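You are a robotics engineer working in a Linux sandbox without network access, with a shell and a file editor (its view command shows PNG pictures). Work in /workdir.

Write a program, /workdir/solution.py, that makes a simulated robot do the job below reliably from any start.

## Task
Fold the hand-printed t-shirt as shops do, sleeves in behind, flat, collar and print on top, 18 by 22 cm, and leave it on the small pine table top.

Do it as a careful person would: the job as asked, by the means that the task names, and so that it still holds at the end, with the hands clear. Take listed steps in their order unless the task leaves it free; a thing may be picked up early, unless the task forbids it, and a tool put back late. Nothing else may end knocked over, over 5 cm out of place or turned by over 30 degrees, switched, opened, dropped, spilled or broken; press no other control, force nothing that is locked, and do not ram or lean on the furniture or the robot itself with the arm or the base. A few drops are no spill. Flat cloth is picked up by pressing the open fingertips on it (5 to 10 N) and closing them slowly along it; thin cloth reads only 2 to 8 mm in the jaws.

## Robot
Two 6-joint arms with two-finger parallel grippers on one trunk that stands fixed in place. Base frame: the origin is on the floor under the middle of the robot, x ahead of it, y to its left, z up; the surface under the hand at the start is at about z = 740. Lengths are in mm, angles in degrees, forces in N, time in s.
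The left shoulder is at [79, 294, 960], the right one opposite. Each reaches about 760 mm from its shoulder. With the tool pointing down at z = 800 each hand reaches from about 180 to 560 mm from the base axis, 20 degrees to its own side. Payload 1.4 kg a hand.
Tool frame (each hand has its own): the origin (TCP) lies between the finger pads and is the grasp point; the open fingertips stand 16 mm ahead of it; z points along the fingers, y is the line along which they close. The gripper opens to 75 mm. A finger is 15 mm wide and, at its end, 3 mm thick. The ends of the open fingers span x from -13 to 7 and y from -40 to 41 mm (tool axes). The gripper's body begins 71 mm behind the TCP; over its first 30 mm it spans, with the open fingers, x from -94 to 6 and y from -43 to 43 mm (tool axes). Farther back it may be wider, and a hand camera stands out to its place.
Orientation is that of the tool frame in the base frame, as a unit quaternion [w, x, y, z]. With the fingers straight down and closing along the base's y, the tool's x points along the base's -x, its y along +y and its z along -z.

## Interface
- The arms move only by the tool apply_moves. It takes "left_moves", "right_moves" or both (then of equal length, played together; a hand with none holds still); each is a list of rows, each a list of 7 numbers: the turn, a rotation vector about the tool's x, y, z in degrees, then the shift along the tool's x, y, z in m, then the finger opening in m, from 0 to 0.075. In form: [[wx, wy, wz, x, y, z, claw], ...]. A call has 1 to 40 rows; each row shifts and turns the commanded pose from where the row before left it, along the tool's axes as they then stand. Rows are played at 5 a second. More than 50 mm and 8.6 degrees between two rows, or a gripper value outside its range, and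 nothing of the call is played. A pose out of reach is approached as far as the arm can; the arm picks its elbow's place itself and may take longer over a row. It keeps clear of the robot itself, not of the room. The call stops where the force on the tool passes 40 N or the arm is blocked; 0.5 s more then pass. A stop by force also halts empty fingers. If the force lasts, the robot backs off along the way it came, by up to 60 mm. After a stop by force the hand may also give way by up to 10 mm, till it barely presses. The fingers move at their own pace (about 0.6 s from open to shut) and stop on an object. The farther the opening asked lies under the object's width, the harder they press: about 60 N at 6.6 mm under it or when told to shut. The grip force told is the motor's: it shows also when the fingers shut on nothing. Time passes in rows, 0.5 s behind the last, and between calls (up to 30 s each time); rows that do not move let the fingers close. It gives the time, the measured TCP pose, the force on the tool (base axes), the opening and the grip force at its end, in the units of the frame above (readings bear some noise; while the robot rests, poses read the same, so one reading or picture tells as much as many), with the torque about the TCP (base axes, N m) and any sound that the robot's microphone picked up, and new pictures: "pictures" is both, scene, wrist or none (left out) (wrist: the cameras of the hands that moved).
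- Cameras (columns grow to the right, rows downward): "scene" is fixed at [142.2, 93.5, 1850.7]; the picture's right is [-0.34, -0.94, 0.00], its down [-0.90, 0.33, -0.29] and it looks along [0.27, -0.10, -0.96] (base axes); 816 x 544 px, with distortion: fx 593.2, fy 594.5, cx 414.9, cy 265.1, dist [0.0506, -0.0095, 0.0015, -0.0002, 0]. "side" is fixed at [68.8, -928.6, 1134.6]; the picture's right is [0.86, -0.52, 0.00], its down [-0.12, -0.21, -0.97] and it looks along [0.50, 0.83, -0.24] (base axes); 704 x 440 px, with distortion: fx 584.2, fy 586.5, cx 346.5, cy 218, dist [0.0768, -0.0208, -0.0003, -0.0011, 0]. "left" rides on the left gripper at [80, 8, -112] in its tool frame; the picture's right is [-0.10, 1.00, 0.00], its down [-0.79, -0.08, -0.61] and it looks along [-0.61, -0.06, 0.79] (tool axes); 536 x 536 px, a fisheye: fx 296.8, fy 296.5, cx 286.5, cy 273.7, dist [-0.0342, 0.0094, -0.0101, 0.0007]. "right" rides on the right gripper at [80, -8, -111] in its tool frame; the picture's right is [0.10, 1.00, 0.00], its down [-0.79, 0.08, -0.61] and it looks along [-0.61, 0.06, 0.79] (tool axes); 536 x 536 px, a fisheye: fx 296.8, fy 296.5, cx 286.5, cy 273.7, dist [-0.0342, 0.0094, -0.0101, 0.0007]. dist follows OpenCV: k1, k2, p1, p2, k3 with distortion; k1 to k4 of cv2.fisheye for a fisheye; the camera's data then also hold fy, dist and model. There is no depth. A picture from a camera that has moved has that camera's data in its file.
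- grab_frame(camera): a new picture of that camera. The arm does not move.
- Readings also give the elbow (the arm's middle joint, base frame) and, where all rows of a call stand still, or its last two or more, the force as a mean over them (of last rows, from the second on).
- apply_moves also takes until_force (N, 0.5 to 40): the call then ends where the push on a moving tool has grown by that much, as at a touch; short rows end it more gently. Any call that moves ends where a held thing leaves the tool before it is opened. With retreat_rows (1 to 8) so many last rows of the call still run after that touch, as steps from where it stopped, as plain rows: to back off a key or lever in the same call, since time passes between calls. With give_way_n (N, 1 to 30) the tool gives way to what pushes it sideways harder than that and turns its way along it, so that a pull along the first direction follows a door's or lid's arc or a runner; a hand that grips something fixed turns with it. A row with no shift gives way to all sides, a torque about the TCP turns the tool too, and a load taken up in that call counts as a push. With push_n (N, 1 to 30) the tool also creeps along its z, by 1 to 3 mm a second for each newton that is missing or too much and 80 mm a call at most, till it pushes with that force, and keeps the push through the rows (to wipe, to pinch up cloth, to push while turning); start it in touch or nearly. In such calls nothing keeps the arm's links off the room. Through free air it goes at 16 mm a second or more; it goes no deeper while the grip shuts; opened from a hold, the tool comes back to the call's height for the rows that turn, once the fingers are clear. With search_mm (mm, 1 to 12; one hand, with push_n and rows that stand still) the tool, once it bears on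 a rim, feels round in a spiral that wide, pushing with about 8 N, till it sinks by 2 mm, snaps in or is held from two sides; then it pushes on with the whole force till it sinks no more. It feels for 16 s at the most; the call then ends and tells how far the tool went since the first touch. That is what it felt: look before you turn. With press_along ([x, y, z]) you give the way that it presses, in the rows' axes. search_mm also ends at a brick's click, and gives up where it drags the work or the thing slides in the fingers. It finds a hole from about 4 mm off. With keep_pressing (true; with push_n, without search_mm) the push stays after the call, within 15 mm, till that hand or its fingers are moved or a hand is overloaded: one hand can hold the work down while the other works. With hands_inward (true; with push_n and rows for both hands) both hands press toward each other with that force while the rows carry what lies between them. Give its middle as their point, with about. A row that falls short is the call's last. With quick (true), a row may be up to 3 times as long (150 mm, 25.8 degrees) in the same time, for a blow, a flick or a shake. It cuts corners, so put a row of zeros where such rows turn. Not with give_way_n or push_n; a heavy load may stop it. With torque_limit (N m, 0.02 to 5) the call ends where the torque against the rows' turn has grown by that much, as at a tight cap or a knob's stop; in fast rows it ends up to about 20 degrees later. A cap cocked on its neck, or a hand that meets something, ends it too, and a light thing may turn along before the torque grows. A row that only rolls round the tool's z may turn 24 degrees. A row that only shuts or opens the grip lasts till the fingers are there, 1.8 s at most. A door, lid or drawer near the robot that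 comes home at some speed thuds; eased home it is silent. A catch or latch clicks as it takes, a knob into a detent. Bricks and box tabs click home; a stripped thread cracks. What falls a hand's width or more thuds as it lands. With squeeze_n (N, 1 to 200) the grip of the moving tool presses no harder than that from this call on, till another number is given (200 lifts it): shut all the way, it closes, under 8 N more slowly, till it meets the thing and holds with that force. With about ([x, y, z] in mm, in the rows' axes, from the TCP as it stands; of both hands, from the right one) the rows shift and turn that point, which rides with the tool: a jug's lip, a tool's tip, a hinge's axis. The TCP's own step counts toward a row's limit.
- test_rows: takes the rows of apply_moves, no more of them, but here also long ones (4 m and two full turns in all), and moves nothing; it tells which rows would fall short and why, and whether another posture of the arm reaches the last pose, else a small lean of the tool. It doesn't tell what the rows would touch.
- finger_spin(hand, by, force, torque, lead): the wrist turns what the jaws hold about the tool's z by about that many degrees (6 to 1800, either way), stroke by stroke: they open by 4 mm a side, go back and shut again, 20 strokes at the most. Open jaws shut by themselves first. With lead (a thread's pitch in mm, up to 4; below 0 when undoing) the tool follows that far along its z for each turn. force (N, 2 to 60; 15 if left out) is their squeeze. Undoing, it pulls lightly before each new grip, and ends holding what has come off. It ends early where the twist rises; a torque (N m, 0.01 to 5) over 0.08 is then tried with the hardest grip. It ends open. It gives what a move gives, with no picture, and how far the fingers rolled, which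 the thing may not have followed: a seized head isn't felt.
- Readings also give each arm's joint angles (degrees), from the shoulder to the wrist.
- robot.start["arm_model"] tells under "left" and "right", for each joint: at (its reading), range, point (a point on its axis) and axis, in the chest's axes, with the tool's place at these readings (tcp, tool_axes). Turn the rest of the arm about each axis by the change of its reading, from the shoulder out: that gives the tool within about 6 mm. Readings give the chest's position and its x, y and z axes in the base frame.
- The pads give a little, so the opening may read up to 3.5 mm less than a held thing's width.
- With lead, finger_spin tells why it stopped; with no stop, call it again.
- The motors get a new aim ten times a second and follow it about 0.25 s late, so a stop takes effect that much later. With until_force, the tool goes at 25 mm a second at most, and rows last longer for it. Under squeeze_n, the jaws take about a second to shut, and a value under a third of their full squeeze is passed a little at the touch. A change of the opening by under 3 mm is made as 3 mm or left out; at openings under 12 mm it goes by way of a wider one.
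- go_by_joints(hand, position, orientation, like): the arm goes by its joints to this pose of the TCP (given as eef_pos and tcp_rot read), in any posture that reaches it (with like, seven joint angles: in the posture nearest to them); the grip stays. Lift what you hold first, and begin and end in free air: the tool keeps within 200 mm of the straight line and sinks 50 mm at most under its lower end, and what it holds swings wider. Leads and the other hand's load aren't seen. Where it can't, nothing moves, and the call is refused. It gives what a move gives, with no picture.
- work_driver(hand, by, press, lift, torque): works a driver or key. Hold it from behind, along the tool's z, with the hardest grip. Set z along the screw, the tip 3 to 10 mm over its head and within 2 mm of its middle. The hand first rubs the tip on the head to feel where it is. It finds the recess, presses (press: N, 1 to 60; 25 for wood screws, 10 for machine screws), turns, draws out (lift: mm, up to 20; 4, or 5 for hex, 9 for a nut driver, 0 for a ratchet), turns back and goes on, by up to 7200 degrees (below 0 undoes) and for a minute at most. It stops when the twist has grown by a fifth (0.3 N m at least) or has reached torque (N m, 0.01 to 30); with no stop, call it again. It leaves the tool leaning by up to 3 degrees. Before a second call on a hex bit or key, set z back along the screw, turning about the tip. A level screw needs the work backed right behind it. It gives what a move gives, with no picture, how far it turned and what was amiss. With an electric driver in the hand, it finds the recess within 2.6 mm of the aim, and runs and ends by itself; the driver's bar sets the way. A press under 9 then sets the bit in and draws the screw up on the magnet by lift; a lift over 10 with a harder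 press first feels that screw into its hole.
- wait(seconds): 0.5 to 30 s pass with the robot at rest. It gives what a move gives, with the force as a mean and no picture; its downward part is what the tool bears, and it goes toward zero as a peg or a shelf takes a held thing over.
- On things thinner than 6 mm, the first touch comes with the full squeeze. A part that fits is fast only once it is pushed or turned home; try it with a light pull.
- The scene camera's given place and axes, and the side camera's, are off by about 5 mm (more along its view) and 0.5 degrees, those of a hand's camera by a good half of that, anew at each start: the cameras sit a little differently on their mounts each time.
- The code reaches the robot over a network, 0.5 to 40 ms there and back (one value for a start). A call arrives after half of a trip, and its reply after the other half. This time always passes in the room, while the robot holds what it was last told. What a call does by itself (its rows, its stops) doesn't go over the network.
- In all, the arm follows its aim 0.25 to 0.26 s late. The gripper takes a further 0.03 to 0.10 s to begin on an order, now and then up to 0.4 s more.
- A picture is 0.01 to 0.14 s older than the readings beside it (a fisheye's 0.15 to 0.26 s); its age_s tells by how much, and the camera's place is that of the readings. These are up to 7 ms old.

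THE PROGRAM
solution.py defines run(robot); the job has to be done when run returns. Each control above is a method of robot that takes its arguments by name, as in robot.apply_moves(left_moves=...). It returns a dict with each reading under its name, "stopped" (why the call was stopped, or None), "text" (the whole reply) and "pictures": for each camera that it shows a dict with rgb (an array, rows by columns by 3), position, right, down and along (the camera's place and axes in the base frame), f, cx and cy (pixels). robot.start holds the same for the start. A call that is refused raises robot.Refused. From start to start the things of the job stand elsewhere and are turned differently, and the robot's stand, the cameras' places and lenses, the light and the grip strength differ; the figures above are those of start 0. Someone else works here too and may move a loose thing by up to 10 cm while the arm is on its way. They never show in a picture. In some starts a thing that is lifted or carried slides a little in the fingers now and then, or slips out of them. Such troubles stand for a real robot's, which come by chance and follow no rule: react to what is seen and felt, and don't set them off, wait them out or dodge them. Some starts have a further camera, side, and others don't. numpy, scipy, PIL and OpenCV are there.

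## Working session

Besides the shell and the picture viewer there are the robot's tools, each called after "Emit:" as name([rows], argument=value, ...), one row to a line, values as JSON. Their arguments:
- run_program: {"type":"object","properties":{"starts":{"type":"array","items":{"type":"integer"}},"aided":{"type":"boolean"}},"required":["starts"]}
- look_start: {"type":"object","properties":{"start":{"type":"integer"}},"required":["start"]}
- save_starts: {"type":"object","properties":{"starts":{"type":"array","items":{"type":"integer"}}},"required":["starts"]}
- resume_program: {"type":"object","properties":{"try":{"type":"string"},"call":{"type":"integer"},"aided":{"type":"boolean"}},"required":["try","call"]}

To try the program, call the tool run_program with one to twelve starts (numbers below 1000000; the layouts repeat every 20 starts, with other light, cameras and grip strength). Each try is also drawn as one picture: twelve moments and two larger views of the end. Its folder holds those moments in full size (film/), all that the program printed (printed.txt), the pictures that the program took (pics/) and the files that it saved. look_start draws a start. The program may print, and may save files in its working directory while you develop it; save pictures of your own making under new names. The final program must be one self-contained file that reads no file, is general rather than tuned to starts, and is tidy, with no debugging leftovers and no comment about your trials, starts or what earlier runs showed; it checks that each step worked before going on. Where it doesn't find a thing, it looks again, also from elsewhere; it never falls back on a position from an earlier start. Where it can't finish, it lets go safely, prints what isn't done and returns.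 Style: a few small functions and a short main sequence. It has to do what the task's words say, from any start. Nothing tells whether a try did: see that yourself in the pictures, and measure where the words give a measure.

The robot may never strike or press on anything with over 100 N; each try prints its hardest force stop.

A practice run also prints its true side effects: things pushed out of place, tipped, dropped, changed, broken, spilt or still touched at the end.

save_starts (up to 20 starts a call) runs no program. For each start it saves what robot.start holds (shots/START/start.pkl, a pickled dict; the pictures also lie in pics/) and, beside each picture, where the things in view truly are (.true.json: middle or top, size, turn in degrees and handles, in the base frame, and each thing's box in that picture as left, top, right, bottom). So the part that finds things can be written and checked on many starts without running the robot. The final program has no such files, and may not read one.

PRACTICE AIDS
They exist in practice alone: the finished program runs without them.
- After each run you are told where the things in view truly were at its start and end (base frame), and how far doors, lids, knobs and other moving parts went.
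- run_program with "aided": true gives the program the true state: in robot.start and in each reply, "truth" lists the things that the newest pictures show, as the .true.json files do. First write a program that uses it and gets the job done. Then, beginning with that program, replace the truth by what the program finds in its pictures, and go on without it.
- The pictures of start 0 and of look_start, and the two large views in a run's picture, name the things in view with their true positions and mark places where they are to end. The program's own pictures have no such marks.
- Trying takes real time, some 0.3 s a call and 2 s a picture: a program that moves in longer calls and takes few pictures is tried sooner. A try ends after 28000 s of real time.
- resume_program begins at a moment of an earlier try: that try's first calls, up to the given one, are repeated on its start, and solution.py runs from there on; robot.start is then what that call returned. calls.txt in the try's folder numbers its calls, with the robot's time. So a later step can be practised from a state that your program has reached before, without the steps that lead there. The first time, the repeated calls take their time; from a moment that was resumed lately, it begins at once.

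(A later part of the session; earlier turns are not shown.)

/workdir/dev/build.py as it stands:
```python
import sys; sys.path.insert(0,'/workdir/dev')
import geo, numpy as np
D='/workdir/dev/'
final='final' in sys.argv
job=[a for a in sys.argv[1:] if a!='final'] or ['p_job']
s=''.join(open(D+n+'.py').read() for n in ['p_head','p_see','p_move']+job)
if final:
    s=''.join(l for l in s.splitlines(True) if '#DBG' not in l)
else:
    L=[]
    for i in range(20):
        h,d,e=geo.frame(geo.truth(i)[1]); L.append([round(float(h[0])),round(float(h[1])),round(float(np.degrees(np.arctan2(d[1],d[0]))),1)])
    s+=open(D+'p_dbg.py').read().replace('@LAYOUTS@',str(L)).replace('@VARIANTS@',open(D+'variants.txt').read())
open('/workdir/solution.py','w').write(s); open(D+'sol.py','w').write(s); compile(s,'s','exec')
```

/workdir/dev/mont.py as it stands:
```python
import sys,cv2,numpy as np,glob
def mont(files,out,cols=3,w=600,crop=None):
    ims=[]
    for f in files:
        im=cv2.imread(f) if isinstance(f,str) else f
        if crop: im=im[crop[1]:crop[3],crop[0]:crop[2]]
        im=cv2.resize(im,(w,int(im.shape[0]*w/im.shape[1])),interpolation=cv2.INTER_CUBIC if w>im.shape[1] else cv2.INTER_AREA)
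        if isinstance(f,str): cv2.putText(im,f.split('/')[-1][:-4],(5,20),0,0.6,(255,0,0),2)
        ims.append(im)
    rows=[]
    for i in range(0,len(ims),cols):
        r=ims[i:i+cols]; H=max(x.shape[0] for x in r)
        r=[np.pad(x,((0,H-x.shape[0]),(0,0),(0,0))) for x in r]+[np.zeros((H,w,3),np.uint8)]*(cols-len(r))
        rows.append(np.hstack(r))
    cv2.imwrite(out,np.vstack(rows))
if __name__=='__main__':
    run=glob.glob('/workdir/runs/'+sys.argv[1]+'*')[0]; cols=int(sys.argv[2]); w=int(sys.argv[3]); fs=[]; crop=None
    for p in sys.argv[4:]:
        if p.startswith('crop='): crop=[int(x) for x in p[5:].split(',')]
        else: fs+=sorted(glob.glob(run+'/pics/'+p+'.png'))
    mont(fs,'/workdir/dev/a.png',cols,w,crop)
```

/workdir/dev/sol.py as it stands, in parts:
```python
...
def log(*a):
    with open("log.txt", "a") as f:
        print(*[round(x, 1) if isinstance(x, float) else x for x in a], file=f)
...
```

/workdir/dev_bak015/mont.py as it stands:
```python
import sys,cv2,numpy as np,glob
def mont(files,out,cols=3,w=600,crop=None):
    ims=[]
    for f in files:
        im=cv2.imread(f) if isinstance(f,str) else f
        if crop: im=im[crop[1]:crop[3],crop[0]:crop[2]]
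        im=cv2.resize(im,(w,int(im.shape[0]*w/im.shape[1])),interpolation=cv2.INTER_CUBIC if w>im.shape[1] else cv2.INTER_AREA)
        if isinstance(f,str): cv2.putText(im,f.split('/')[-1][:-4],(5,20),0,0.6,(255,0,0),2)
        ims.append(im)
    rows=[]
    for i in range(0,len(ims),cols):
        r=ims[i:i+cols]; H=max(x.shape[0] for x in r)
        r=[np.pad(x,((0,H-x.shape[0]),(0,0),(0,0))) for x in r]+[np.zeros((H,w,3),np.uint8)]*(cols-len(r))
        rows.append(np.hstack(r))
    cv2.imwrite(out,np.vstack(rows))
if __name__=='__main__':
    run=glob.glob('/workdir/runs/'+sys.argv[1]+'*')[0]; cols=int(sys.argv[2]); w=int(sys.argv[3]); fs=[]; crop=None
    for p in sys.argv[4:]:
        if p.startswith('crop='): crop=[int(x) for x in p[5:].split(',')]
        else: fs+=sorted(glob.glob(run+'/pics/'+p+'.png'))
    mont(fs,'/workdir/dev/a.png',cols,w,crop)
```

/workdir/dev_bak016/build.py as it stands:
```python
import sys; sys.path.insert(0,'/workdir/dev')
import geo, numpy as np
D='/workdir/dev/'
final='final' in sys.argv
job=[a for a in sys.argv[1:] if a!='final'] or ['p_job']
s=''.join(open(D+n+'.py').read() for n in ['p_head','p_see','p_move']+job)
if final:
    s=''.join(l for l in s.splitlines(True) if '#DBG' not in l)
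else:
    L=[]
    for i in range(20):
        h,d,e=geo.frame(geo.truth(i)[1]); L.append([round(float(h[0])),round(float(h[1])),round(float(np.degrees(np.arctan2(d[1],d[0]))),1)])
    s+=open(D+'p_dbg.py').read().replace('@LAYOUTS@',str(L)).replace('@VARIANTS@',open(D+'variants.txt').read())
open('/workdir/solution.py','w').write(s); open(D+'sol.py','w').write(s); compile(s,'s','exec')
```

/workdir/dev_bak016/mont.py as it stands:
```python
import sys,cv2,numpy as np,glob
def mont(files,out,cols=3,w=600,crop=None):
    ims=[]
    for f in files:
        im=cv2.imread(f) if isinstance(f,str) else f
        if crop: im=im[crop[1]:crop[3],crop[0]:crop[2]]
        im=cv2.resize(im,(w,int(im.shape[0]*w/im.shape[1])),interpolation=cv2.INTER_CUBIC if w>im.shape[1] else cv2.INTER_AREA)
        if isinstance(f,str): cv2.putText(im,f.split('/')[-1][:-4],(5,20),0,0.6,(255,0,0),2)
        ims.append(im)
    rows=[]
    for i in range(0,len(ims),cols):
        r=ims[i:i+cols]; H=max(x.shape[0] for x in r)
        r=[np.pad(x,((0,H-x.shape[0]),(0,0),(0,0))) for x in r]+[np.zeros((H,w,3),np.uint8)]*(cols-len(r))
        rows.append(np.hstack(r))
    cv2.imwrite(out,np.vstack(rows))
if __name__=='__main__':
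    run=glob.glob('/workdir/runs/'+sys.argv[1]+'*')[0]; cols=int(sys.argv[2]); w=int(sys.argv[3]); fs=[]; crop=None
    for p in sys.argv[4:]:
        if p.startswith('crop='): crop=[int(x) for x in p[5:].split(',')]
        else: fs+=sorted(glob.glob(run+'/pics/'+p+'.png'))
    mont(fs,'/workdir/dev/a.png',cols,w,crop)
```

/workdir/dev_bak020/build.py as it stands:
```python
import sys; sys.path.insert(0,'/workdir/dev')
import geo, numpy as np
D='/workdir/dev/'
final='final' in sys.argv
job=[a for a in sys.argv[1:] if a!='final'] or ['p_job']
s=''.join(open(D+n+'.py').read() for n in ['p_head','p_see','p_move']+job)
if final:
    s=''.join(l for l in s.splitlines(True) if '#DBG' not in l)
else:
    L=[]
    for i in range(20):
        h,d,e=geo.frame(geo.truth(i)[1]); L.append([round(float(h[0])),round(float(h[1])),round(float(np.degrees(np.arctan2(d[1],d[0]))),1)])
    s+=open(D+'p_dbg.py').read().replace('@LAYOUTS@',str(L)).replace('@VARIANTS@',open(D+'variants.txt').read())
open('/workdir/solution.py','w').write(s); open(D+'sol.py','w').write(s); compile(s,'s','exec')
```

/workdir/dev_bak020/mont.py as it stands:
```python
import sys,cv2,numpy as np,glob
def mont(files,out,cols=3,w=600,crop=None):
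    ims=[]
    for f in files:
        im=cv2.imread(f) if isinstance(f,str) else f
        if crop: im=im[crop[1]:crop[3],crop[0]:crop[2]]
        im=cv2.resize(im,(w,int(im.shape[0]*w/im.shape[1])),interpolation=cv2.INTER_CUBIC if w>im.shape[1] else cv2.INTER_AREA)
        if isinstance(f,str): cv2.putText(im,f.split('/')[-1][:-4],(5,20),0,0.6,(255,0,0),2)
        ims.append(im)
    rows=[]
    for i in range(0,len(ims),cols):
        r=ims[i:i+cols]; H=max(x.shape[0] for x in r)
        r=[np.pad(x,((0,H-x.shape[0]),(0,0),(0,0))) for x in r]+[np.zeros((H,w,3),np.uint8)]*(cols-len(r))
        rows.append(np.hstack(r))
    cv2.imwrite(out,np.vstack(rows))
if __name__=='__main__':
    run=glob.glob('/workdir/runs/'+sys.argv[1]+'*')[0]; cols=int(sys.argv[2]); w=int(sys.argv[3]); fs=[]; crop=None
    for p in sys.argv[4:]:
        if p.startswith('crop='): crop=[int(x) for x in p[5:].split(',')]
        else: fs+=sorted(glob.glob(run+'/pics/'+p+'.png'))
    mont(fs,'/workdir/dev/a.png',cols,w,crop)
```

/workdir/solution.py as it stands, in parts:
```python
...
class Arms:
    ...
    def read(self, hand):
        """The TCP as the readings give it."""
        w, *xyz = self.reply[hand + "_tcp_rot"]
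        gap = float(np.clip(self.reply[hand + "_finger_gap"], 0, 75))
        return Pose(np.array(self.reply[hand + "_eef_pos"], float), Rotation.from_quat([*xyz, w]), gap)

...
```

```bash
cd /workdir && python3 dev/build.py && cat > dev/names.py <<'EOF'
import ast, builtins, sys
src=open(sys.argv[1] if len(sys.argv)>1 else '/workdir/solution.py').read()
t=ast.parse(src)
defined=set(dir(builtins)); used={}
for n in ast.walk(t):
    if isinstance(n,ast.Name):
        if isinstance(n.ctx,ast.Load): used.setdefault(n.id,n.lineno)
        else: defined.add(n.id)
    elif isinstance(n,(ast.FunctionDef,ast.ClassDef)): defined.add(n.name)
    elif isinstance(n,ast.arg): defined.add(n.arg)
    elif isinstance(n,(ast.Import,ast.ImportFrom)):
        for a in n.names: defined.add((a.asname or a.name).split('.')[0])
    elif isinstance(n,ast.ExceptHandler) and n.name: defined.add(n.name)
print('undefined',{k:v for k,v in used.items() if k not in defined})
attrs={n.attr for n in ast.walk(t) if isinstance(n,ast.Attribute)}
top=[x for x in defined if x not in dir(builtins) and x not in used and x not in attrs]
print('unused',top)
stores={n.attr for n in ast.walk(t) if isinstance(n,ast.Attribute) and isinstance(n.ctx,ast.Store)}|{n.name for n in ast.walk(t) if isinstance(n,ast.FunctionDef)}
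for o in ('shirt','arms','packet','sight','self','frame','fold','place'):
    print(o,{n.attr for n in ast.walk(t) if isinstance(n,ast.Attribute) and isinstance(n.value,ast.Name) and n.value.id==o and n.attr not in stores})
EOF
python3 dev/names.py; cat dev/dig.sh
```

```text
undefined {}
unused ['run', '_', '__init__']
shirt set()
arms set()
packet set()
sight set()
self set()
frame set()
fold {'allowance', 'dip', 'bite', 'side', 'sweep_height'}
place {'spots', 'back', 'lean', 'swerve', 'middle'}
#!/bin/bash
# usage: dig.sh RUN [starts] : one line per start
cd /workdir; r=$1; shift
for d in $(if [ $# -gt 0 ]; then for s in $@; do echo runs/${r}_start$s; done; else ls -d runs/${r}_* | sort -t t -k3 -n; fi); do
echo -n "${d##*start}: "
grep -E "^look|GAPS|MISHAP|TROUBLE|CRASH|PACKET|TEXT|refused|crease|truth|park failed" $d/log.txt | sed -E "s/look \[[^]]*\] [-0-9.]+ stray/L/; s/.*top_z': ([0-9]+).*/z\1/; s/ +GAPS /G/; s/ +crease.*//; s/MISHAP the hands did not.*/NOTOUCH/; s/TROUBLE the shirt does not.*/STRAY/; s/ +TEXT.*/short/; s/, / /g; s/\.[0-9]? +([^ ])/ \1/g" | tr -s ' ' | tr '\n' ' ' | cut -c1-600; echo
done
```

Emit:
run_program(starts=[22,38,45,44,47,46,48,53,54,55,56,57], aided=true)

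```text
start 22: the program ran to its end; ended at 256 s after 209 calls; force stops 0; side effects: none; picture: runs/027_start22/film.png
truly, at the start (base frame, mm): small pine table top top [570.0, -189.0, 740.0], turned -90.0 degrees; hand-printed t-shirt middle [563.0, -212.0, 742.0], its own corners (two of the hem, then the upper outer ends) [[349.0, -401.0, 742.0], [316.0, -69.0, 742.0], [653.0, 50.0, 743.0], [702.0, -452.0, 743.0]], the middle of its top edge [765.0, -193.0, 742.0], 100% lying open
truly, at the end (base frame, mm): small pine table top top [570.0, -189.0, 740.0], turned -90.0 degrees; hand-printed t-shirt middle [439.0, -28.0, 753.0], its own corners (two of the hem, then the upper outer ends) [[519.0, 54.0, 755.0], [533.0, 8.0, 750.0], [491.0, -36.0, 758.0], [462.0, -67.0, 758.0]], the middle of its top edge [519.0, 12.0, 748.0], 26% lying open; red boat layer middle [395.0, -700.0, 791.0], turned -90.0 degrees; green dune layer middle [438.0, -699.0, 791.0], turned -90.0 degrees; yellow sky layer middle [479.0, -700.0, 791.0], turned -90.0 degrees; blue wave layer middle [521.0, -700.0, 791.0], turned -90.0 degrees; layer stand middle [500.0, -700.0, 751.0], turned -90.0 degrees; white window layer middle [561.0, -699.0, 791.0], turned -90.0 degrees
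The folded shirt measures 185 by 218 mm.

start 38: the program ran to its end; ended at 256 s after 211 calls; force stops 0; side effects: none; picture: runs/027_start38/film.png
truly, at the start (base frame, mm): small pine table top top [470.0, -39.0, 740.0], turned -90.0 degrees; hand-printed t-shirt middle [475.0, -94.0, 742.0], its own corners (two of the hem, then the upper outer ends) [[250.0, -269.0, 742.0], [237.0, 63.0, 742.0], [580.0, 163.0, 743.0], [600.0, -341.0, 743.0]], the middle of its top edge [678.0, -86.0, 742.0], 100% lying open
truly, at the end (base frame, mm): small pine table top top [470.0, -39.0, 740.0], turned -90.0 degrees; hand-printed t-shirt middle [406.0, -27.0, 753.0], its own corners (two of the hem, then the upper outer ends) [[495.0, 46.0, 757.0], [503.0, -1.0, 754.0], [438.0, 0.0, 745.0], [434.0, -75.0, 755.0]], the middle of its top edge [486.0, 13.0, 750.0], 26% lying open; red boat layer middle [295.0, -550.0, 791.0], turned -90.0 degrees; green dune layer middle [338.0, -549.0, 791.0], turned -90.0 degrees; yellow sky layer middle [379.0, -550.0, 791.0], turned -90.0 degrees; blue wave layer middle [421.0, -550.0, 791.0], turned -90.0 degrees; layer stand middle [400.0, -550.0, 751.0], turned -90.0 degrees; white window layer middle [461.0, -549.0, 791.0], turned -90.0 degrees; purple cliff layer middle [505.0, -549.0, 791.0], turned -90.0 degrees; tunnel card plinth middle [375.0, -739.0, 750.0], turned -90.0 degrees
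The folded shirt measures 184 by 216 mm.

start 45: the program ran to its end; ended at 300 s after 245 calls; force stops 0; side effects: none; picture: runs/027_start45/film.png
truly, at the start (base frame, mm): small pine table top top [470.0, -39.0, 740.0], turned -90.0 degrees; hand-printed t-shirt middle [474.0, -1.0, 742.0], its own corners (two of the hem, then the upper outer ends) [[281.0, -211.0, 742.0], [213.0, 115.0, 742.0], [534.0, 269.0, 743.0], [638.0, -224.0, 743.0]], the middle of its top edge [673.0, 41.0, 742.0], 100% lying open
truly, at the end (base frame, mm): small pine table top top [470.0, -39.0, 740.0], turned -90.0 degrees; hand-printed t-shirt middle [445.0, -15.0, 752.0], its own corners (two of the hem, then the upper outer ends) [[529.0, 55.0, 757.0], [533.0, 13.0, 750.0], [506.0, -27.0, 749.0], [478.0, -72.0, 758.0]], the middle of its top edge [538.0, 31.0, 748.0], 25% lying open; red boat layer middle [295.0, -549.0, 791.0], turned -90.0 degrees; green dune layer middle [339.0, -549.0, 791.0], turned -90.0 degrees; yellow sky layer middle [379.0, -549.0, 791.0], turned -90.0 degrees; blue wave layer middle [421.0, -549.0, 791.0], turned -90.0 degrees; layer stand middle [400.0, -549.0, 751.0], turned -90.0 degrees; white window layer middle [461.0, -549.0, 791.0], turned -90.0 degrees; tunnel card plinth middle [375.0, -739.0, 750.0], turned -90.0 degrees; purple cliff layer middle [505.0, -549.0, 791.0], turned -90.0 degrees
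Trying again: a hand did not catch the cloth.
Trying again: a hand did not catch the cloth.
The folded shirt measures 180 by 223 mm.

start 44: the program ran to its end; ended at 263 s after 207 calls; force stops 0; side effects: none; picture: runs/027_start44/film.png
truly, at the start (base frame, mm): small pine table top top [520.0, -89.0, 740.0], turned -90.0 degrees; hand-printed t-shirt middle [511.0, -146.0, 742.0], its own corners (two of the hem, then the upper outer ends) [[304.0, -342.0, 742.0], [259.0, -12.0, 742.0], [591.0, 119.0, 743.0], [658.0, -381.0, 742.0]], the middle of its top edge [712.0, -119.0, 742.0], 100% lying open
truly, at the end (base frame, mm): small pine table top top [520.0, -89.0, 740.0], turned -90.0 degrees; hand-printed t-shirt middle [437.0, -21.0, 753.0], its own corners (two of the hem, then the upper outer ends) [[519.0, 49.0, 751.0], [534.0, 10.0, 754.0], [456.0, -44.0, 755.0], [462.0, -63.0, 759.0]], the middle of its top edge [529.0, 15.0, 752.0], 26% lying open; red boat layer middle [345.0, -600.0, 791.0], turned -90.0 degrees; green dune layer middle [388.0, -599.0, 791.0], turned -90.0 degrees; yellow sky layer middle [429.0, -600.0, 791.0], turned -90.0 degrees; blue wave layer middle [471.0, -600.0, 791.0], turned -90.0 degrees; layer stand middle [450.0, -600.0, 751.0], turned -90.0 degrees; white window layer middle [511.0, -599.0, 791.0], turned -90.0 degrees; purple cliff layer middle [555.0, -599.0, 791.0], turned -90.0 degrees; tunnel card plinth middle [425.0, -789.0, 750.0], turned -90.0 degrees
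The folded shirt measures 181 by 218 mm.

start 47: the program ran to its end; ended at 260 s after 208 calls; force stops 0; side effects: none; picture: runs/027_start47/film.png
truly, at the start (base frame, mm): small pine table top top [470.0, -139.0, 740.0], turned -90.0 degrees; hand-printed t-shirt middle [484.0, -85.0, 742.0], its own corners (two of the hem, then the upper outer ends) [[259.0, -259.0, 742.0], [247.0, 73.0, 742.0], [590.0, 171.0, 743.0], [608.0, -333.0, 743.0]], the middle of its top edge [687.0, -78.0, 742.0], 100% lying open
truly, at the end (base frame, mm): small pine table top top [470.0, -139.0, 740.0], turned -90.0 degrees; hand-printed t-shirt middle [425.0, -9.0, 753.0], its own corners (two of the hem, then the upper outer ends) [[516.0, 46.0, 752.0], [517.0, 12.0, 754.0], [448.0, 23.0, 758.0], [459.0, -62.0, 756.0]], the middle of its top edge [525.0, 21.0, 748.0], 25% lying open; red boat layer middle [295.0, -650.0, 791.0], turned -90.0 degrees; green dune layer middle [338.0, -649.0, 791.0], turned -90.0 degrees; yellow sky layer middle [379.0, -650.0, 791.0], turned -90.0 degrees; blue wave layer middle [421.0, -650.0, 791.0], turned -90.0 degrees; layer stand middle [400.0, -650.0, 751.0], turned -90.0 degrees; white window layer middle [461.0, -649.0, 791.0], turned -90.0 degrees; purple cliff layer middle [505.0, -649.0, 791.0], turned -90.0 degrees; tunnel card plinth middle [375.0, -839.0, 750.0], turned -90.0 degrees
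The folded shirt measures 177 by 223 mm.

start 46: the program ran to its end; ended at 256 s after 209 calls; force stops 0; side effects: none; picture: runs/027_start46/film.png
truly, at the start (base frame, mm): small pine table top top [520.0, -39.0, 740.0], turned -90.0 degrees; hand-printed t-shirt middle [518.0, -67.0, 742.0], its own corners (two of the hem, then the upper outer ends) [[262.0, -192.0, 742.0], [318.0, 137.0, 742.0], [674.0, 162.0, 743.0], [588.0, -335.0, 743.0]], the middle of its top edge [718.0, -101.0, 742.0], 100% lying open
truly, at the end (base frame, mm): small pine table top top [520.0, -39.0, 740.0], turned -90.0 degrees; hand-printed t-shirt middle [430.0, -10.0, 754.0], its own corners (two of the hem, then the upper outer ends) [[522.0, 62.0, 756.0], [541.0, 7.0, 753.0], [467.0, -15.0, 745.0], [449.0, -58.0, 753.0]], the middle of its top edge [517.0, 26.0, 746.0], 27% lying open; red boat layer middle [345.0, -549.0, 791.0], turned -90.0 degrees; green dune layer middle [389.0, -549.0, 791.0], turned -90.0 degrees; yellow sky layer middle [429.0, -549.0, 791.0], turned -90.0 degrees; blue wave layer middle [471.0, -549.0, 791.0], turned -90.0 degrees; layer stand middle [450.0, -549.0, 751.0], turned -90.0 degrees; white window layer middle [511.0, -549.0, 791.0], turned -90.0 degrees; tunnel card plinth middle [425.0, -739.0, 750.0], turned -90.0 degrees; purple cliff layer middle [555.0, -549.0, 791.0], turned -90.0 degrees
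The folded shirt measures 189 by 214 mm.

start 48: the program ran to its end; ended at 264 s after 209 calls; force stops 0; side effects: none; picture: runs/027_start48/film.png
truly, at the start (base frame, mm): small pine table top top [570.0, -139.0, 740.0], turned -90.0 degrees; hand-printed t-shirt middle [557.0, -194.0, 742.0], its own corners (two of the hem, then the upper outer ends) [[336.0, -375.0, 742.0], [316.0, -42.0, 742.0], [656.0, 65.0, 743.0], [687.0, -439.0, 743.0]], the middle of its top edge [760.0, -182.0, 742.0], 100% lying open
truly, at the end (base frame, mm): small pine table top top [570.0, -139.0, 740.0], turned -90.0 degrees; hand-printed t-shirt middle [437.0, -49.0, 752.0], its own corners (two of the hem, then the upper outer ends) [[507.0, 43.0, 753.0], [527.0, -1.0, 754.0], [452.0, 10.0, 754.0], [457.0, -91.0, 755.0]], the middle of its top edge [520.0, -4.0, 756.0], 27% lying open; red boat layer middle [395.0, -649.0, 791.0], turned -90.0 degrees; green dune layer middle [439.0, -649.0, 791.0], turned -90.0 degrees; yellow sky layer middle [479.0, -649.0, 791.0], turned -90.0 degrees; blue wave layer middle [521.0, -649.0, 791.0], turned -90.0 degrees; layer stand middle [500.0, -649.0, 751.0], turned -90.0 degrees; white window layer middle [561.0, -649.0, 791.0], turned -90.0 degrees
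The folded shirt measures 197 by 218 mm.

start 53: the program ran to its end; ended at 259 s after 206 calls; force stops 0; side effects: none; picture: runs/027_start53/film.png
truly, at the start (base frame, mm): small pine table top top [470.0, -89.0, 740.0], turned -90.0 degrees; hand-printed t-shirt middle [496.0, -114.0, 742.0], its own corners (two of the hem, then the upper outer ends) [[301.0, -322.0, 742.0], [237.0, 5.0, 742.0], [560.0, 156.0, 743.0], [657.0, -339.0, 743.0]], the middle of its top edge [695.0, -74.0, 742.0], 100% lying open
truly, at the end (base frame, mm): small pine table top top [470.0, -89.0, 740.0], turned -90.0 degrees; hand-printed t-shirt middle [451.0, -27.0, 753.0], its own corners (two of the hem, then the upper outer ends) [[545.0, 44.0, 756.0], [548.0, 2.0, 754.0], [458.0, 23.0, 748.0], [469.0, -89.0, 760.0]], the middle of its top edge [537.0, 29.0, 754.0], 24% lying open; red boat layer middle [295.0, -600.0, 791.0], turned -90.0 degrees; green dune layer middle [338.0, -599.0, 791.0], turned -90.0 degrees; yellow sky layer middle [379.0, -600.0, 791.0], turned -90.0 degrees; blue wave layer middle [421.0, -600.0, 791.0], turned -90.0 degrees; layer stand middle [400.0, -600.0, 751.0], turned -90.0 degrees; white window layer middle [461.0, -599.0, 791.0], turned -90.0 degrees; purple cliff layer middle [505.0, -599.0, 791.0], turned -90.0 degrees; tunnel card plinth middle [375.0, -789.0, 750.0], turned -90.0 degrees
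The folded shirt measures 177 by 221 mm.

start 54: the program ran to its end; ended at 261 s after 211 calls; force stops 0; side effects: none; picture: runs/027_start54/film.png
truly, at the start (base frame, mm): small pine table top top [470.0, -39.0, 740.0], turned -90.0 degrees; hand-printed t-shirt middle [475.0, -9.0, 742.0], its own corners (two of the hem, then the upper outer ends) [[295.0, -231.0, 742.0], [208.0, 91.0, 742.0], [519.0, 264.0, 743.0], [652.0, -223.0, 743.0]], the middle of its top edge [671.0, 44.0, 742.0], 100% lying open
truly, at the end (base frame, mm): small pine table top top [470.0, -39.0, 740.0], turned -90.0 degrees; hand-printed t-shirt middle [429.0, -24.0, 753.0], its own corners (two of the hem, then the upper outer ends) [[507.0, 57.0, 753.0], [528.0, 6.0, 750.0], [471.0, -30.0, 754.0], [462.0, -64.0, 755.0]], the middle of its top edge [516.0, 25.0, 746.0], 27% lying open; red boat layer middle [295.0, -549.0, 791.0], turned -90.0 degrees; green dune layer middle [339.0, -549.0, 791.0], turned -90.0 degrees; yellow sky layer middle [379.0, -549.0, 791.0], turned -90.0 degrees; blue wave layer middle [421.0, -549.0, 791.0], turned -90.0 degrees; layer stand middle [400.0, -549.0, 751.0], turned -90.0 degrees; white window layer middle [461.0, -549.0, 791.0], turned -90.0 degrees; purple cliff layer middle [505.0, -549.0, 791.0], turned -90.0 degrees; tunnel card plinth middle [375.0, -739.0, 750.0], turned -90.0 degrees
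The folded shirt measures 189 by 219 mm.

start 55: the program ran to its end; ended at 253 s after 203 calls; force stops 0; side effects: none; picture: runs/027_start55/film.png
truly, at the start (base frame, mm): small pine table top top [470.0, 11.0, 740.0], turned -90.0 degrees; hand-printed t-shirt middle [478.0, 11.0, 742.0], its own corners (two of the hem, then the upper outer ends) [[304.0, -215.0, 742.0], [208.0, 104.0, 742.0], [516.0, 286.0, 743.0], [660.0, -198.0, 743.0]], the middle of its top edge [672.0, 69.0, 742.0], 100% lying open
truly, at the end (base frame, mm): small pine table top top [470.0, 11.0, 740.0], turned -90.0 degrees; hand-printed t-shirt middle [430.0, -18.0, 753.0], its own corners (two of the hem, then the upper outer ends) [[532.0, 31.0, 757.0], [529.0, -15.0, 756.0], [455.0, 36.0, 752.0], [434.0, -72.0, 757.0]], the middle of its top edge [530.0, 9.0, 757.0], 25% lying open; red boat layer middle [295.0, -499.0, 791.0], turned -90.0 degrees; green dune layer middle [339.0, -499.0, 791.0], turned -90.0 degrees; yellow sky layer middle [379.0, -499.0, 791.0], turned -90.0 degrees; blue wave layer middle [421.0, -499.0, 791.0], turned -90.0 degrees; layer stand middle [400.0, -499.0, 751.0], turned -90.0 degrees; white window layer middle [461.0, -499.0, 791.0], turned -90.0 degrees; tunnel card plinth middle [375.0, -689.0, 750.0], turned -90.0 degrees; purple cliff layer middle [505.0, -499.0, 791.0], turned -90.0 degrees
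The folded shirt measures 180 by 224 mm.

start 56: the program ran to its end; ended at 242 s after 193 calls; force stops 0; side effects: none; picture: runs/027_start56/film.png
truly, at the start (base frame, mm): small pine table top top [520.0, -39.0, 740.0], turned -90.0 degrees; hand-printed t-shirt middle [499.0, -90.0, 742.0], its own corners (two of the hem, then the upper outer ends) [[291.0, -285.0, 742.0], [248.0, 45.0, 742.0], [581.0, 175.0, 743.0], [645.0, -326.0, 743.0]], the middle of its top edge [700.0, -64.0, 742.0], 100% lying open
truly, at the end (base frame, mm): small pine table top top [520.0, -39.0, 740.0], turned -90.0 degrees; hand-printed t-shirt middle [446.0, -16.0, 753.0], its own corners (two of the hem, then the upper outer ends) [[537.0, 46.0, 752.0], [537.0, -18.0, 749.0], [465.0, 33.0, 758.0], [468.0, -85.0, 754.0]], the middle of its top edge [545.0, 23.0, 748.0], 27% lying open; red boat layer middle [345.0, -550.0, 791.0], turned -90.0 degrees; green dune layer middle [388.0, -549.0, 791.0], turned -90.0 degrees; yellow sky layer middle [429.0, -550.0, 791.0], turned -90.0 degrees; blue wave layer middle [471.0, -550.0, 791.0], turned -90.0 degrees; layer stand middle [450.0, -550.0, 751.0], turned -90.0 degrees; white window layer middle [511.0, -549.0, 791.0], turned -90.0 degrees; tunnel card plinth middle [425.0, -739.0, 750.0], turned -90.0 degrees; purple cliff layer middle [555.0, -549.0, 791.0], turned -90.0 degrees
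The folded shirt measures 192 by 226 mm.

start 57: the program ran to its end; ended at 278 s after 228 calls; force stops 0; side effects: none; picture: runs/027_start57/film.png
truly, at the start (base frame, mm): small pine table top top [520.0, -89.0, 740.0], turned -90.0 degrees; hand-printed t-shirt middle [515.0, -79.0, 742.0], its own corners (two of the hem, then the upper outer ends) [[336.0, -301.0, 742.0], [247.0, 20.0, 742.0], [559.0, 194.0, 743.0], [693.0, -292.0, 743.0]], the middle of its top edge [710.0, -25.0, 742.0], 100% lying open
truly, at the end (base frame, mm): small pine table top top [520.0, -89.0, 740.0], turned -90.0 degrees; hand-printed t-shirt middle [463.0, 0.0, 753.0], its own corners (two of the hem, then the upper outer ends) [[542.0, 69.0, 752.0], [548.0, 33.0, 755.0], [486.0, 51.0, 749.0], [505.0, -54.0, 756.0]], the middle of its top edge [557.0, 43.0, 746.0], 25% lying open; red boat layer middle [345.0, -600.0, 791.0], turned -90.0 degrees; green dune layer middle [388.0, -599.0, 791.0], turned -90.0 degrees; yellow sky layer middle [429.0, -600.0, 791.0], turned -90.0 degrees; blue wave layer middle [471.0, -600.0, 791.0], turned -90.0 degrees; layer stand middle [450.0, -600.0, 751.0], turned -90.0 degrees; white window layer middle [511.0, -599.0, 791.0], turned -90.0 degrees; purple cliff layer middle [555.0, -599.0, 791.0], turned -90.0 degrees; tunnel card plinth middle [425.0, -789.0, 750.0], turned -90.0 degrees
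Trying again: a hand did not catch the cloth.
The folded shirt measures 179 by 228 mm.
```

```bash
cd /workdir && cp -r dev dev_bak027 2>/dev/null; bash dev/dig.sh 027; python3 dev/t8.py 027
```

```text
22: L 4.1  G[2 1.9]  L 5 [90 91 90 87 87] L 2 [95 92 89 86 87] G[2 2.6]  L 3 [178 179 177 174 168] short L 12 [179 178 176 172 165] G[4 3.6] PACKET 183 220 125.8 z787 PACKET 184 219 126.6 z783 z782 z782 z777 short z777 short z777 park failed left None time: 251.2 park failed right None time: 251.2 PACKET 184 217 129.9 z777 

38: L 4.9  G[3 2.0]  L 5 [94 92 89 88 88] L 5 [95 89 87 87 88] G[2 2.4]  L 4 [174 177 177 177 175] short L 13 [175 173 177 177 168] G[4 3.6] PACKET 182 221 120.8 z791 PACKET 183 220 122.5 z790 z787 z787 z787 short z787 short z785 park failed left None time: 251.1 park failed right None time: 251.1 PACKET 184 216 124.4 z785 

44: L 12.3  G[3 1.9]  L 5 [83 89 88 88 87] L 3 [88 88 87 90 88] G[3 1.7]  L 3 [167 175 173 173 168] L 10 [171 177 176 173 164] G[3 4.4] PACKET 181 217 130.3 z781 PACKET 181 217 130.7 z780 z778 z777 z777 z777 z776 PACKET 181 217 133.2 z776 

45: L 3.5  G[4 3.0]  L 6 [93 91 86 81 80] L 4 [91 89 86 84 84] G[3 0.0] MISHAP a hand did not catch the cloth L 5 [87 88 87 85 83] G[3 0.0] MISHAP a hand did not catch the cloth L 8 [86 87 87 85 83] G[4 1.8]  L 3 [172 174 173 172 168] L 12 [175 175 174 172 166] G[3 3.5] PACKET 182 216 80.8 z814 PACKET 181 222 135.3 z781 z775 z775 z774 z775 z773 PACKET 180 223 135.4 z773 

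46: L 6.4  G[4 1.9]  L 3 [82 89 88 85 82] L 2 [86 88 87 84 83] G[3 2.5]  L 4 [180 184 181 177 171] short L 12 [180 182 180 176 165] G[4 3.1] PACKET 187 216 113.8 z821 PACKET 188 217 123.4 z784 z784 z784 z784 short z783 short z783 park failed left None time: 250.9 park failed right None time: 250.9 PACKET 188 213 125.5 z783 

47: L 4.8  G[4 2.3]  L 5 [94 90 87 86 86] L 4 [93 87 86 85 86] G[3 1.5]  L 4 [176 174 174 170 166] short L 7 [178 173 174 170 163] G[3 4.2] PACKET 179 216 109.5 z815 PACKET 179 224 137.5 z778 z778 z777 z776 z776 z777 PACKET 177 223 138.6 z777 

48: L 8.5  G[4 2.0]  L 5 [94 91 89 90 91] L 2 [95 91 89 88 90] G[2 1.7]  L 4 [175 178 179 176 172] short L 12 [177 177 178 177 169] G[3 4.6] PACKET 191 222 105.1 z810 PACKET 191 217 126.7 z779 z778 z778 z774 z774 z772 PACKET 197 217 128.7 z772 

53: L 6.4  G[4 2.0]  L 12 [89 81 75 67 62] L 9 [87 81 76 72 69] G[3 2.0]  L 6 [174 172 168 164 159] L 9 [178 174 169 163 157] G[3 4.3] PACKET 179 224 130.9 z782 PACKET 178 223 131.2 z781 z779 z777 z777 z777 z776 PACKET 177 221 133.9 z776 

54: L 4.5  G[4 3.6]  L 5 [91 92 88 87 88] L 4 [91 89 87 86 89] G[2 1.6]  L 3 [181 186 183 179 176] short L 15 [181 183 181 178 170] G[4 2.4] PACKET 187 215 131.2 z785 PACKET 187 215 134.8 z783 z782 z781 z781 short z780 short z780 park failed left None time: 255.9 park failed right None time: 255.9 PACKET 189 219 136.1 z780 

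55: L 3.5  G[4 2.8]  L 5 [89 89 85 81 78] L 4 [88 86 83 81 81] G[2 1.8]  L 3 [177 178 174 171 167] L 7 [176 176 175 172 166] G[5 4.6] PACKET 180 222 134.7 z790 PACKET 180 222 135.5 z781 z779 z779 z775 short z776 park failed right None time: 247.7 PACKET 179 224 135.5 z776 

56: L 11.7  G[3 2.6]  L 6 [91 89 85 83 81] L 5 [92 86 83 81 81] G[2 1.8]  L 5 [187 187 183 177 172] short L 8 [186 186 183 177 172] G[2 4.2] PACKET 192 224 143.5 z779 PACKET 192 224 143.5 z779 z775 z775 z774 short PACKET 191 225 146.4 z773 

57: L 5.5  G[2 2.1]  L 4 [96 95 93 91 90] L 4 [100 93 91 90 92] G[4 0.0] MISHAP a hand did not catch the cloth L 5 [96 93 93 91 90] G[3 2.1]  L 5 [174 172 171 169 163] short L 13 [173 172 170 171 159] G[3 3.6] PACKET 178 216 110.1 z808 PACKET 178 225 139.7 z792 z791 z791 z778 short z778 short z778 park failed left None time: 272.8 park failed right None time: 272.8 PACKET 178 227 139.6 z778 

027_start22 185 x 218 p130; 027_start38 184 x 216 p125; 027_start44 181 x 218 p134; 027_start45 180 x 223 p135; 027_start46 189 x 214 p126; 027_start47 177 x 223 p139; 027_start48 198 x 218 p129; 027_start53 177 x 221 p134; 027_start54 189 x 219 p136; 027_start55 180 x 224 p135; 027_start56 192 x 226 p146; 027_start57 179 x 228 p140; 
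```

View /workdir/dev/a.png

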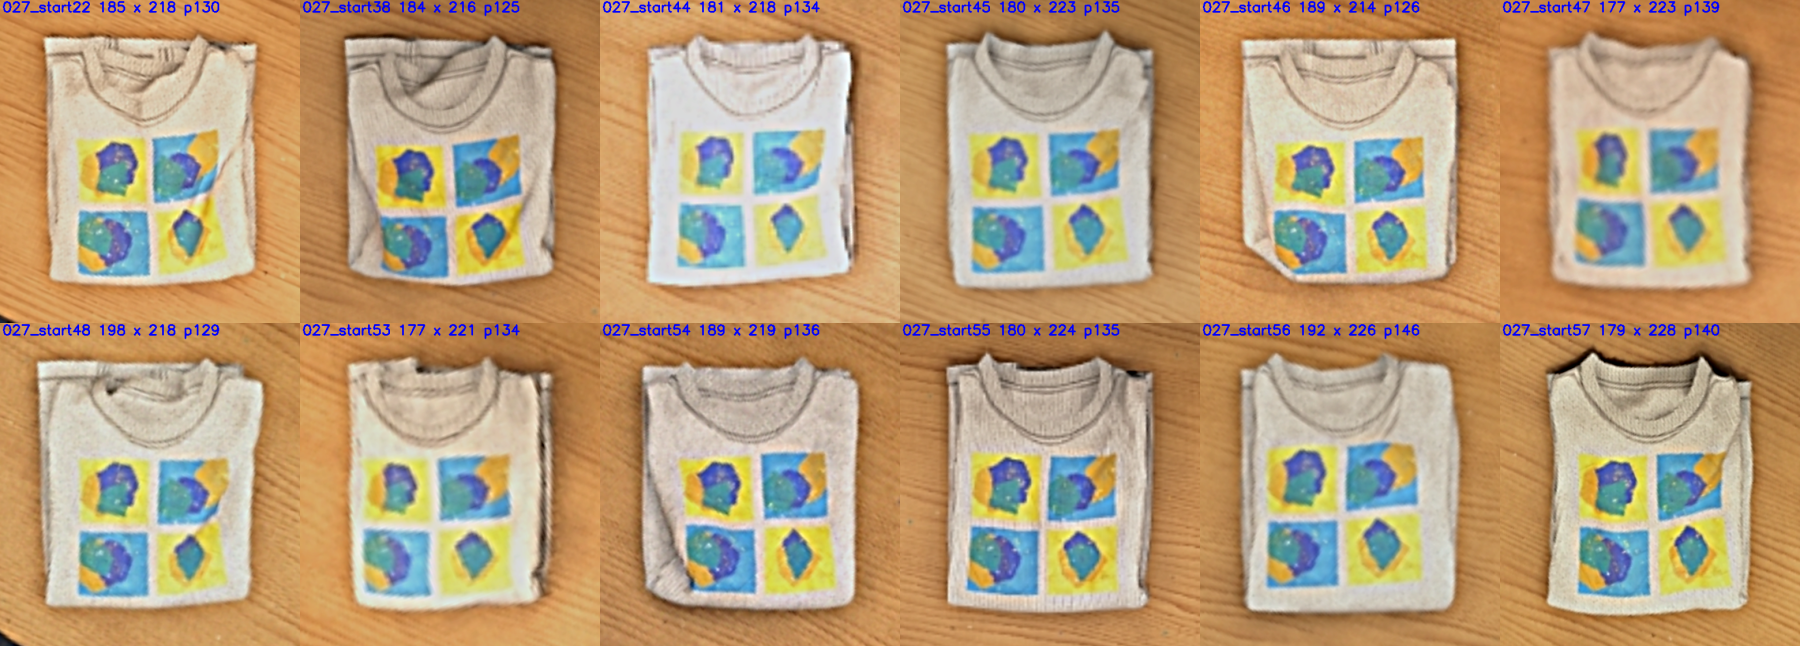

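```bash
cd /workdir && cat dev/t24.py; python3 dev/t24.py 027; cat dev/t21.py; ls runs/027_start45/pics | head -80
```

```text
import sys,glob,re,numpy as np
def vec(s): return np.array([float(x) for x in s.split()])
for run in sys.argv[1:]:
  for d in sorted(glob.glob(f'/workdir/runs/{run}_*')):
    L=open(d+'/log.txt').read().splitlines()
    idx=[i for i,l in enumerate(L) if 'GAPS' in l]; out=[]
    for n,i in enumerate(idx[:2]):
        g=eval(L[i].split('GAPS')[1])
        cal=[vec(re.search(r'\[(.*)\]',l).group(1)) for l in L[:i] if l.startswith('calibrate right')][-2:]
        rs=[l for l in L[:i] if l.startswith('      r tip')][-2:]
        offs=[[vec(x) for x in re.findall(r'\[([-\d. ]+)\]',l)[:3]] for l in rs]
        F=[eval(re.search(r'F (\[.*\])',l).group(1)) for l in rs]
        miss=vec(re.search(r'\[(.*)\]',[l for l in L[:i] if 'miss right' in l][-1]).group(1))
        h=-70 if n==0 else -91; u=np.array([np.cos(np.radians(h)),np.sin(np.radians(h))]); v=np.array([-u[1],u[0]]); s=-1 if n==0 else 1
        inw=-0.24*u-0.97*s*v; ax=np.array([inw[1],-inw[0]])  # rotation about ax by + lowers the outer finger
        dc=(cal[1]-cal[0])[3:5]@ax
        out.append('gap %.1f roll %5.1f %5.1f (dcal %4.1f) in %5.1f moved %4.1f Fz %4.1f %4.1f'%(g[1],offs[0][2][:2]@ax+dc,offs[1][2][:2]@ax+dc,dc,miss[:2]@inw,(offs[1][0]-offs[0][0])[:2]@inw-(cal[1]-cal[0])[:2]@inw,F[0][2],F[1][2]))
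    print(d[-11:],' | '.join(out))
027_start22 gap 1.9 roll   1.1  -0.2 (dcal  0.4) in   1.9 moved  8.2 Fz  7.7  8.1 | gap 2.6 roll  -0.7  -2.4 (dcal -0.1) in   0.5 moved  8.5 Fz  3.8  8.2
027_start38 gap 2.0 roll   1.2   0.1 (dcal  0.5) in  -0.1 moved 10.4 Fz  9.2  8.0 | gap 2.4 roll  -1.1  -2.6 (dcal -0.2) in  -0.5 moved  7.3 Fz  7.2  8.8
027_start44 gap 1.9 roll   0.4  -0.2 (dcal  0.1) in  -1.0 moved 13.1 Fz  8.2  9.2 | gap 1.7 roll  -1.0  -3.2 (dcal -0.0) in  -0.5 moved  6.6 Fz  6.8  8.9
027_start45 gap 3.0 roll   0.4   0.3 (dcal  0.5) in  -3.5 moved 15.6 Fz  8.6  9.6 | gap 0.0 roll  -1.2  -3.1 (dcal -0.2) in  -2.5 moved  5.7 Fz  6.9  8.4
027_start46 gap 1.9 roll   0.9  -0.4 (dcal  0.2) in   0.5 moved  8.4 Fz  9.4 10.7 | gap 2.5 roll  -0.4  -2.7 (dcal -0.0) in  -0.6 moved  6.3 Fz  5.6  8.3
027_start47 gap 2.3 roll   0.3  -0.4 (dcal -0.1) in  -0.2 moved 13.1 Fz 10.0 10.2 | gap 1.5 roll  -1.1  -2.2 (dcal -0.1) in  -0.7 moved  7.5 Fz  6.8  8.2
027_start48 gap 2.0 roll   0.9   0.1 (dcal  0.4) in  -1.6 moved 10.8 Fz  9.9  9.3 | gap 1.7 roll  -1.0  -2.7 (dcal  0.0) in  -0.1 moved  7.5 Fz  5.9  8.3
027_start53 gap 2.0 roll   0.1  -0.2 (dcal  0.0) in   0.7 moved 12.4 Fz  7.8  8.5 | gap 2.0 roll  -0.8  -2.4 (dcal  0.1) in   0.0 moved  5.8 Fz  6.6  9.4
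027_start54 gap 3.6 roll   0.6  -0.4 (dcal  0.0) in   0.6 moved  9.4 Fz  7.2  6.9 | gap 1.6 roll  -0.8  -2.6 (dcal -0.1) in   0.2 moved  7.6 Fz  7.3  9.2
027_start55 gap 2.8 roll   0.5   0.6 (dcal  0.2) in  -0.7 moved 12.6 Fz  9.8  7.5 | gap 1.8 roll  -1.1  -3.3 (dcal  0.1) in  -1.6 moved  6.1 Fz  8.5  8.3
027_start56 gap 2.6 roll   0.5   0.1 (dcal -0.0) in  -2.1 moved 10.7 Fz  9.1  9.6 | gap 1.8 roll  -0.9  -2.0 (dcal  0.1) in   1.7 moved  8.3 Fz  6.1  7.1
027_start57 gap 2.1 roll   1.0   0.5 (dcal  0.7) in  -2.2 moved 12.4 Fz  8.5 10.4 | gap 0.0 roll  -0.9  -2.4 (dcal -0.2) in  -3.4 moved  8.4 Fz  6.3  8.3
# right hand before/after the second-side pinch
import sys,glob,cv2,numpy as np,re
sys.path.insert(0,'/workdir/dev')
from mont import mont
rows=[[],[]]
for a in sys.argv[2:]:
    d='/workdir/runs/'+a.replace('_','_start')
    R=sorted(int(f[-13:-10]) for f in glob.glob(d+'/pics/*_right.png')); L=set(int(f[-12:-9]) for f in glob.glob(d+'/pics/*_left.png'))
    snaps=[k for k in R if k-1 in L and k not in L]; k=snaps[int(sys.argv[1]) if not a.startswith('022') else 3]
    G=re.findall(r'GAPS \[.*, (.*)\]',open(d+'/log.txt').read())[1]
    for r,j in zip(rows,(R[R.index(k)-1],k)):
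        im=cv2.imread(d+'/pics/%03d_right.png'%j)[150:340,170:360]; im=cv2.resize(im,None,fx=2,fy=2,interpolation=cv2.INTER_CUBIC); g=cv2.GaussianBlur(im,(0,0),8); im=cv2.addWeighted(im,2.0,g,-1.1,0)
        cv2.putText(im,a+' '+G,(4,24),0,0.9,(255,0,0),2); r.append(im)
n=len(rows[0])//2
mont(rows[0][:n]+rows[1][:n]+rows[0][n:]+rows[1][n:],'/workdir/dev/a.png',n,300)
000_left.json
000_left.png
000_right.json
000_right.png
000_scene.json
000_scene.png
000_side.json
000_side.png
004_scene.json
004_scene.png
006_left.json
006_left.png
006_right.json
006_right.png
008_scene.json
008_scene.png
025_scene.json
025_scene.png
027_left.json
027_left.png
027_right.json
027_right.png
029_scene.json
029_scene.png
033_left.json
033_left.png
033_right.json
033_right.png
036_left.json
036_left.png
037_right.json
037_right.png
066_scene.json
066_scene.png
068_left.json
068_left.png
068_right.json
068_right.png
070_scene.json
070_scene.png
086_scene.json
086_scene.png
088_left.json
088_left.png
088_right.json
088_right.png
090_scene.json
090_scene.png
095_left.json
095_left.png
095_right.json
095_right.png
098_left.json
098_left.png
099_right.json
099_right.png
100_left.json
100_left.png
101_right.json
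101_right.png
109_scene.json
109_scene.png
111_left.json
111_left.png
111_right.json
111_right.png
113_scene.json
113_scene.png
118_left.json
118_left.png
118_right.json
118_right.png
121_left.json
121_left.png
122_right.json
122_right.png
123_left.json
123_left.png
124_right.json
124_right.png
```

```bash
cd /workdir && cat > dev/t27.py <<'EOF'
# right hand before/after every second-side pinch
import sys,glob,cv2,numpy as np,re
sys.path.insert(0,'/workdir/dev')
from mont import mont
A=[];B=[]
for a in sys.argv[1:]:
    d='/workdir/runs/'+a.replace('_','_start')
    R=sorted(int(f[-13:-10]) for f in glob.glob(d+'/pics/*_right.png')); L=set(int(f[-12:-9]) for f in glob.glob(d+'/pics/*_left.png'))
    snaps=[k for k in R if k-1 in L and k not in L and R[R.index(k)-1] in L]
    G=re.findall(r'GAPS \[.*, (.*)\]',open(d+'/log.txt').read())
    for k,g in list(zip(snaps,G))[1:-1]:
        for r,j in zip((A,B),(R[R.index(k)-1],k)):
            im=cv2.imread(d+'/pics/%03d_right.png'%j)[150:340,170:360]; im=cv2.resize(im,None,fx=2,fy=2,interpolation=cv2.INTER_CUBIC); gg=cv2.GaussianBlur(im,(0,0),8); im=cv2.addWeighted(im,2.0,gg,-1.1,0)
            cv2.putText(im,a+' '+g,(4,24),0,0.9,(255,0,0),2); r.append(im)
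n=(len(A)+1)//2
while len(A)<2*n: A.append(A[0]*0); B.append(B[0]*0)
mont(A[:n]+B[:n]+A[n:]+B[n:],'/workdir/dev/a.png',n,300)
EOF
python3 dev/t27.py 027_45 027_57 027_22 027_38 027_44 027_55 027_56 027_47 027_48; grep -E "miss right|GAPS" runs/027_start45/log.txt runs/027_start57/log.txt
```

```text
runs/027_start45/log.txt:   miss right [-6.4  3.3  5.4] stretch 240.0 tilt 1.5
runs/027_start45/log.txt:   GAPS [4.5, 3.0]
runs/027_start45/log.txt:   miss right [2.6 0.  3.5] stretch 500.7 tilt 16.3
runs/027_start45/log.txt:   GAPS [3.0, 0.0]
runs/027_start45/log.txt:   miss right [0.5 1.6 3.4] stretch 500.6 tilt 20.5
runs/027_start45/log.txt:   GAPS [3.8, 0.0]
runs/027_start45/log.txt:   miss right [-5.8  1.   2.9] stretch 499.8 tilt 20.1
runs/027_start45/log.txt:   GAPS [4.5, 1.8]
runs/027_start45/log.txt:   miss right [-1.6  0.7  3.1] stretch 297.5 tilt 19.7
runs/027_start45/log.txt:   GAPS [3.0, 3.5]
runs/027_start57/log.txt:   miss right [-1.9 -1.1  1.2] stretch 268.7 tilt 1.5
runs/027_start57/log.txt:   GAPS [2.9, 2.1]
runs/027_start57/log.txt:   miss right [3.7 0.5 0.5] stretch 502.7 tilt 11.6
runs/027_start57/log.txt:   GAPS [4.7, 0.0]
runs/027_start57/log.txt:   miss right [ 3.7  1.5 -0.4] stretch 504.1 tilt 13.3
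runs/027_start57/log.txt:   GAPS [3.1, 2.1]
runs/027_start57/log.txt:   miss right [ 2.5 -0.4 -2.7] stretch 305.3 tilt 20.5
runs/027_start57/log.txt:   GAPS [3.4, 3.6]
```

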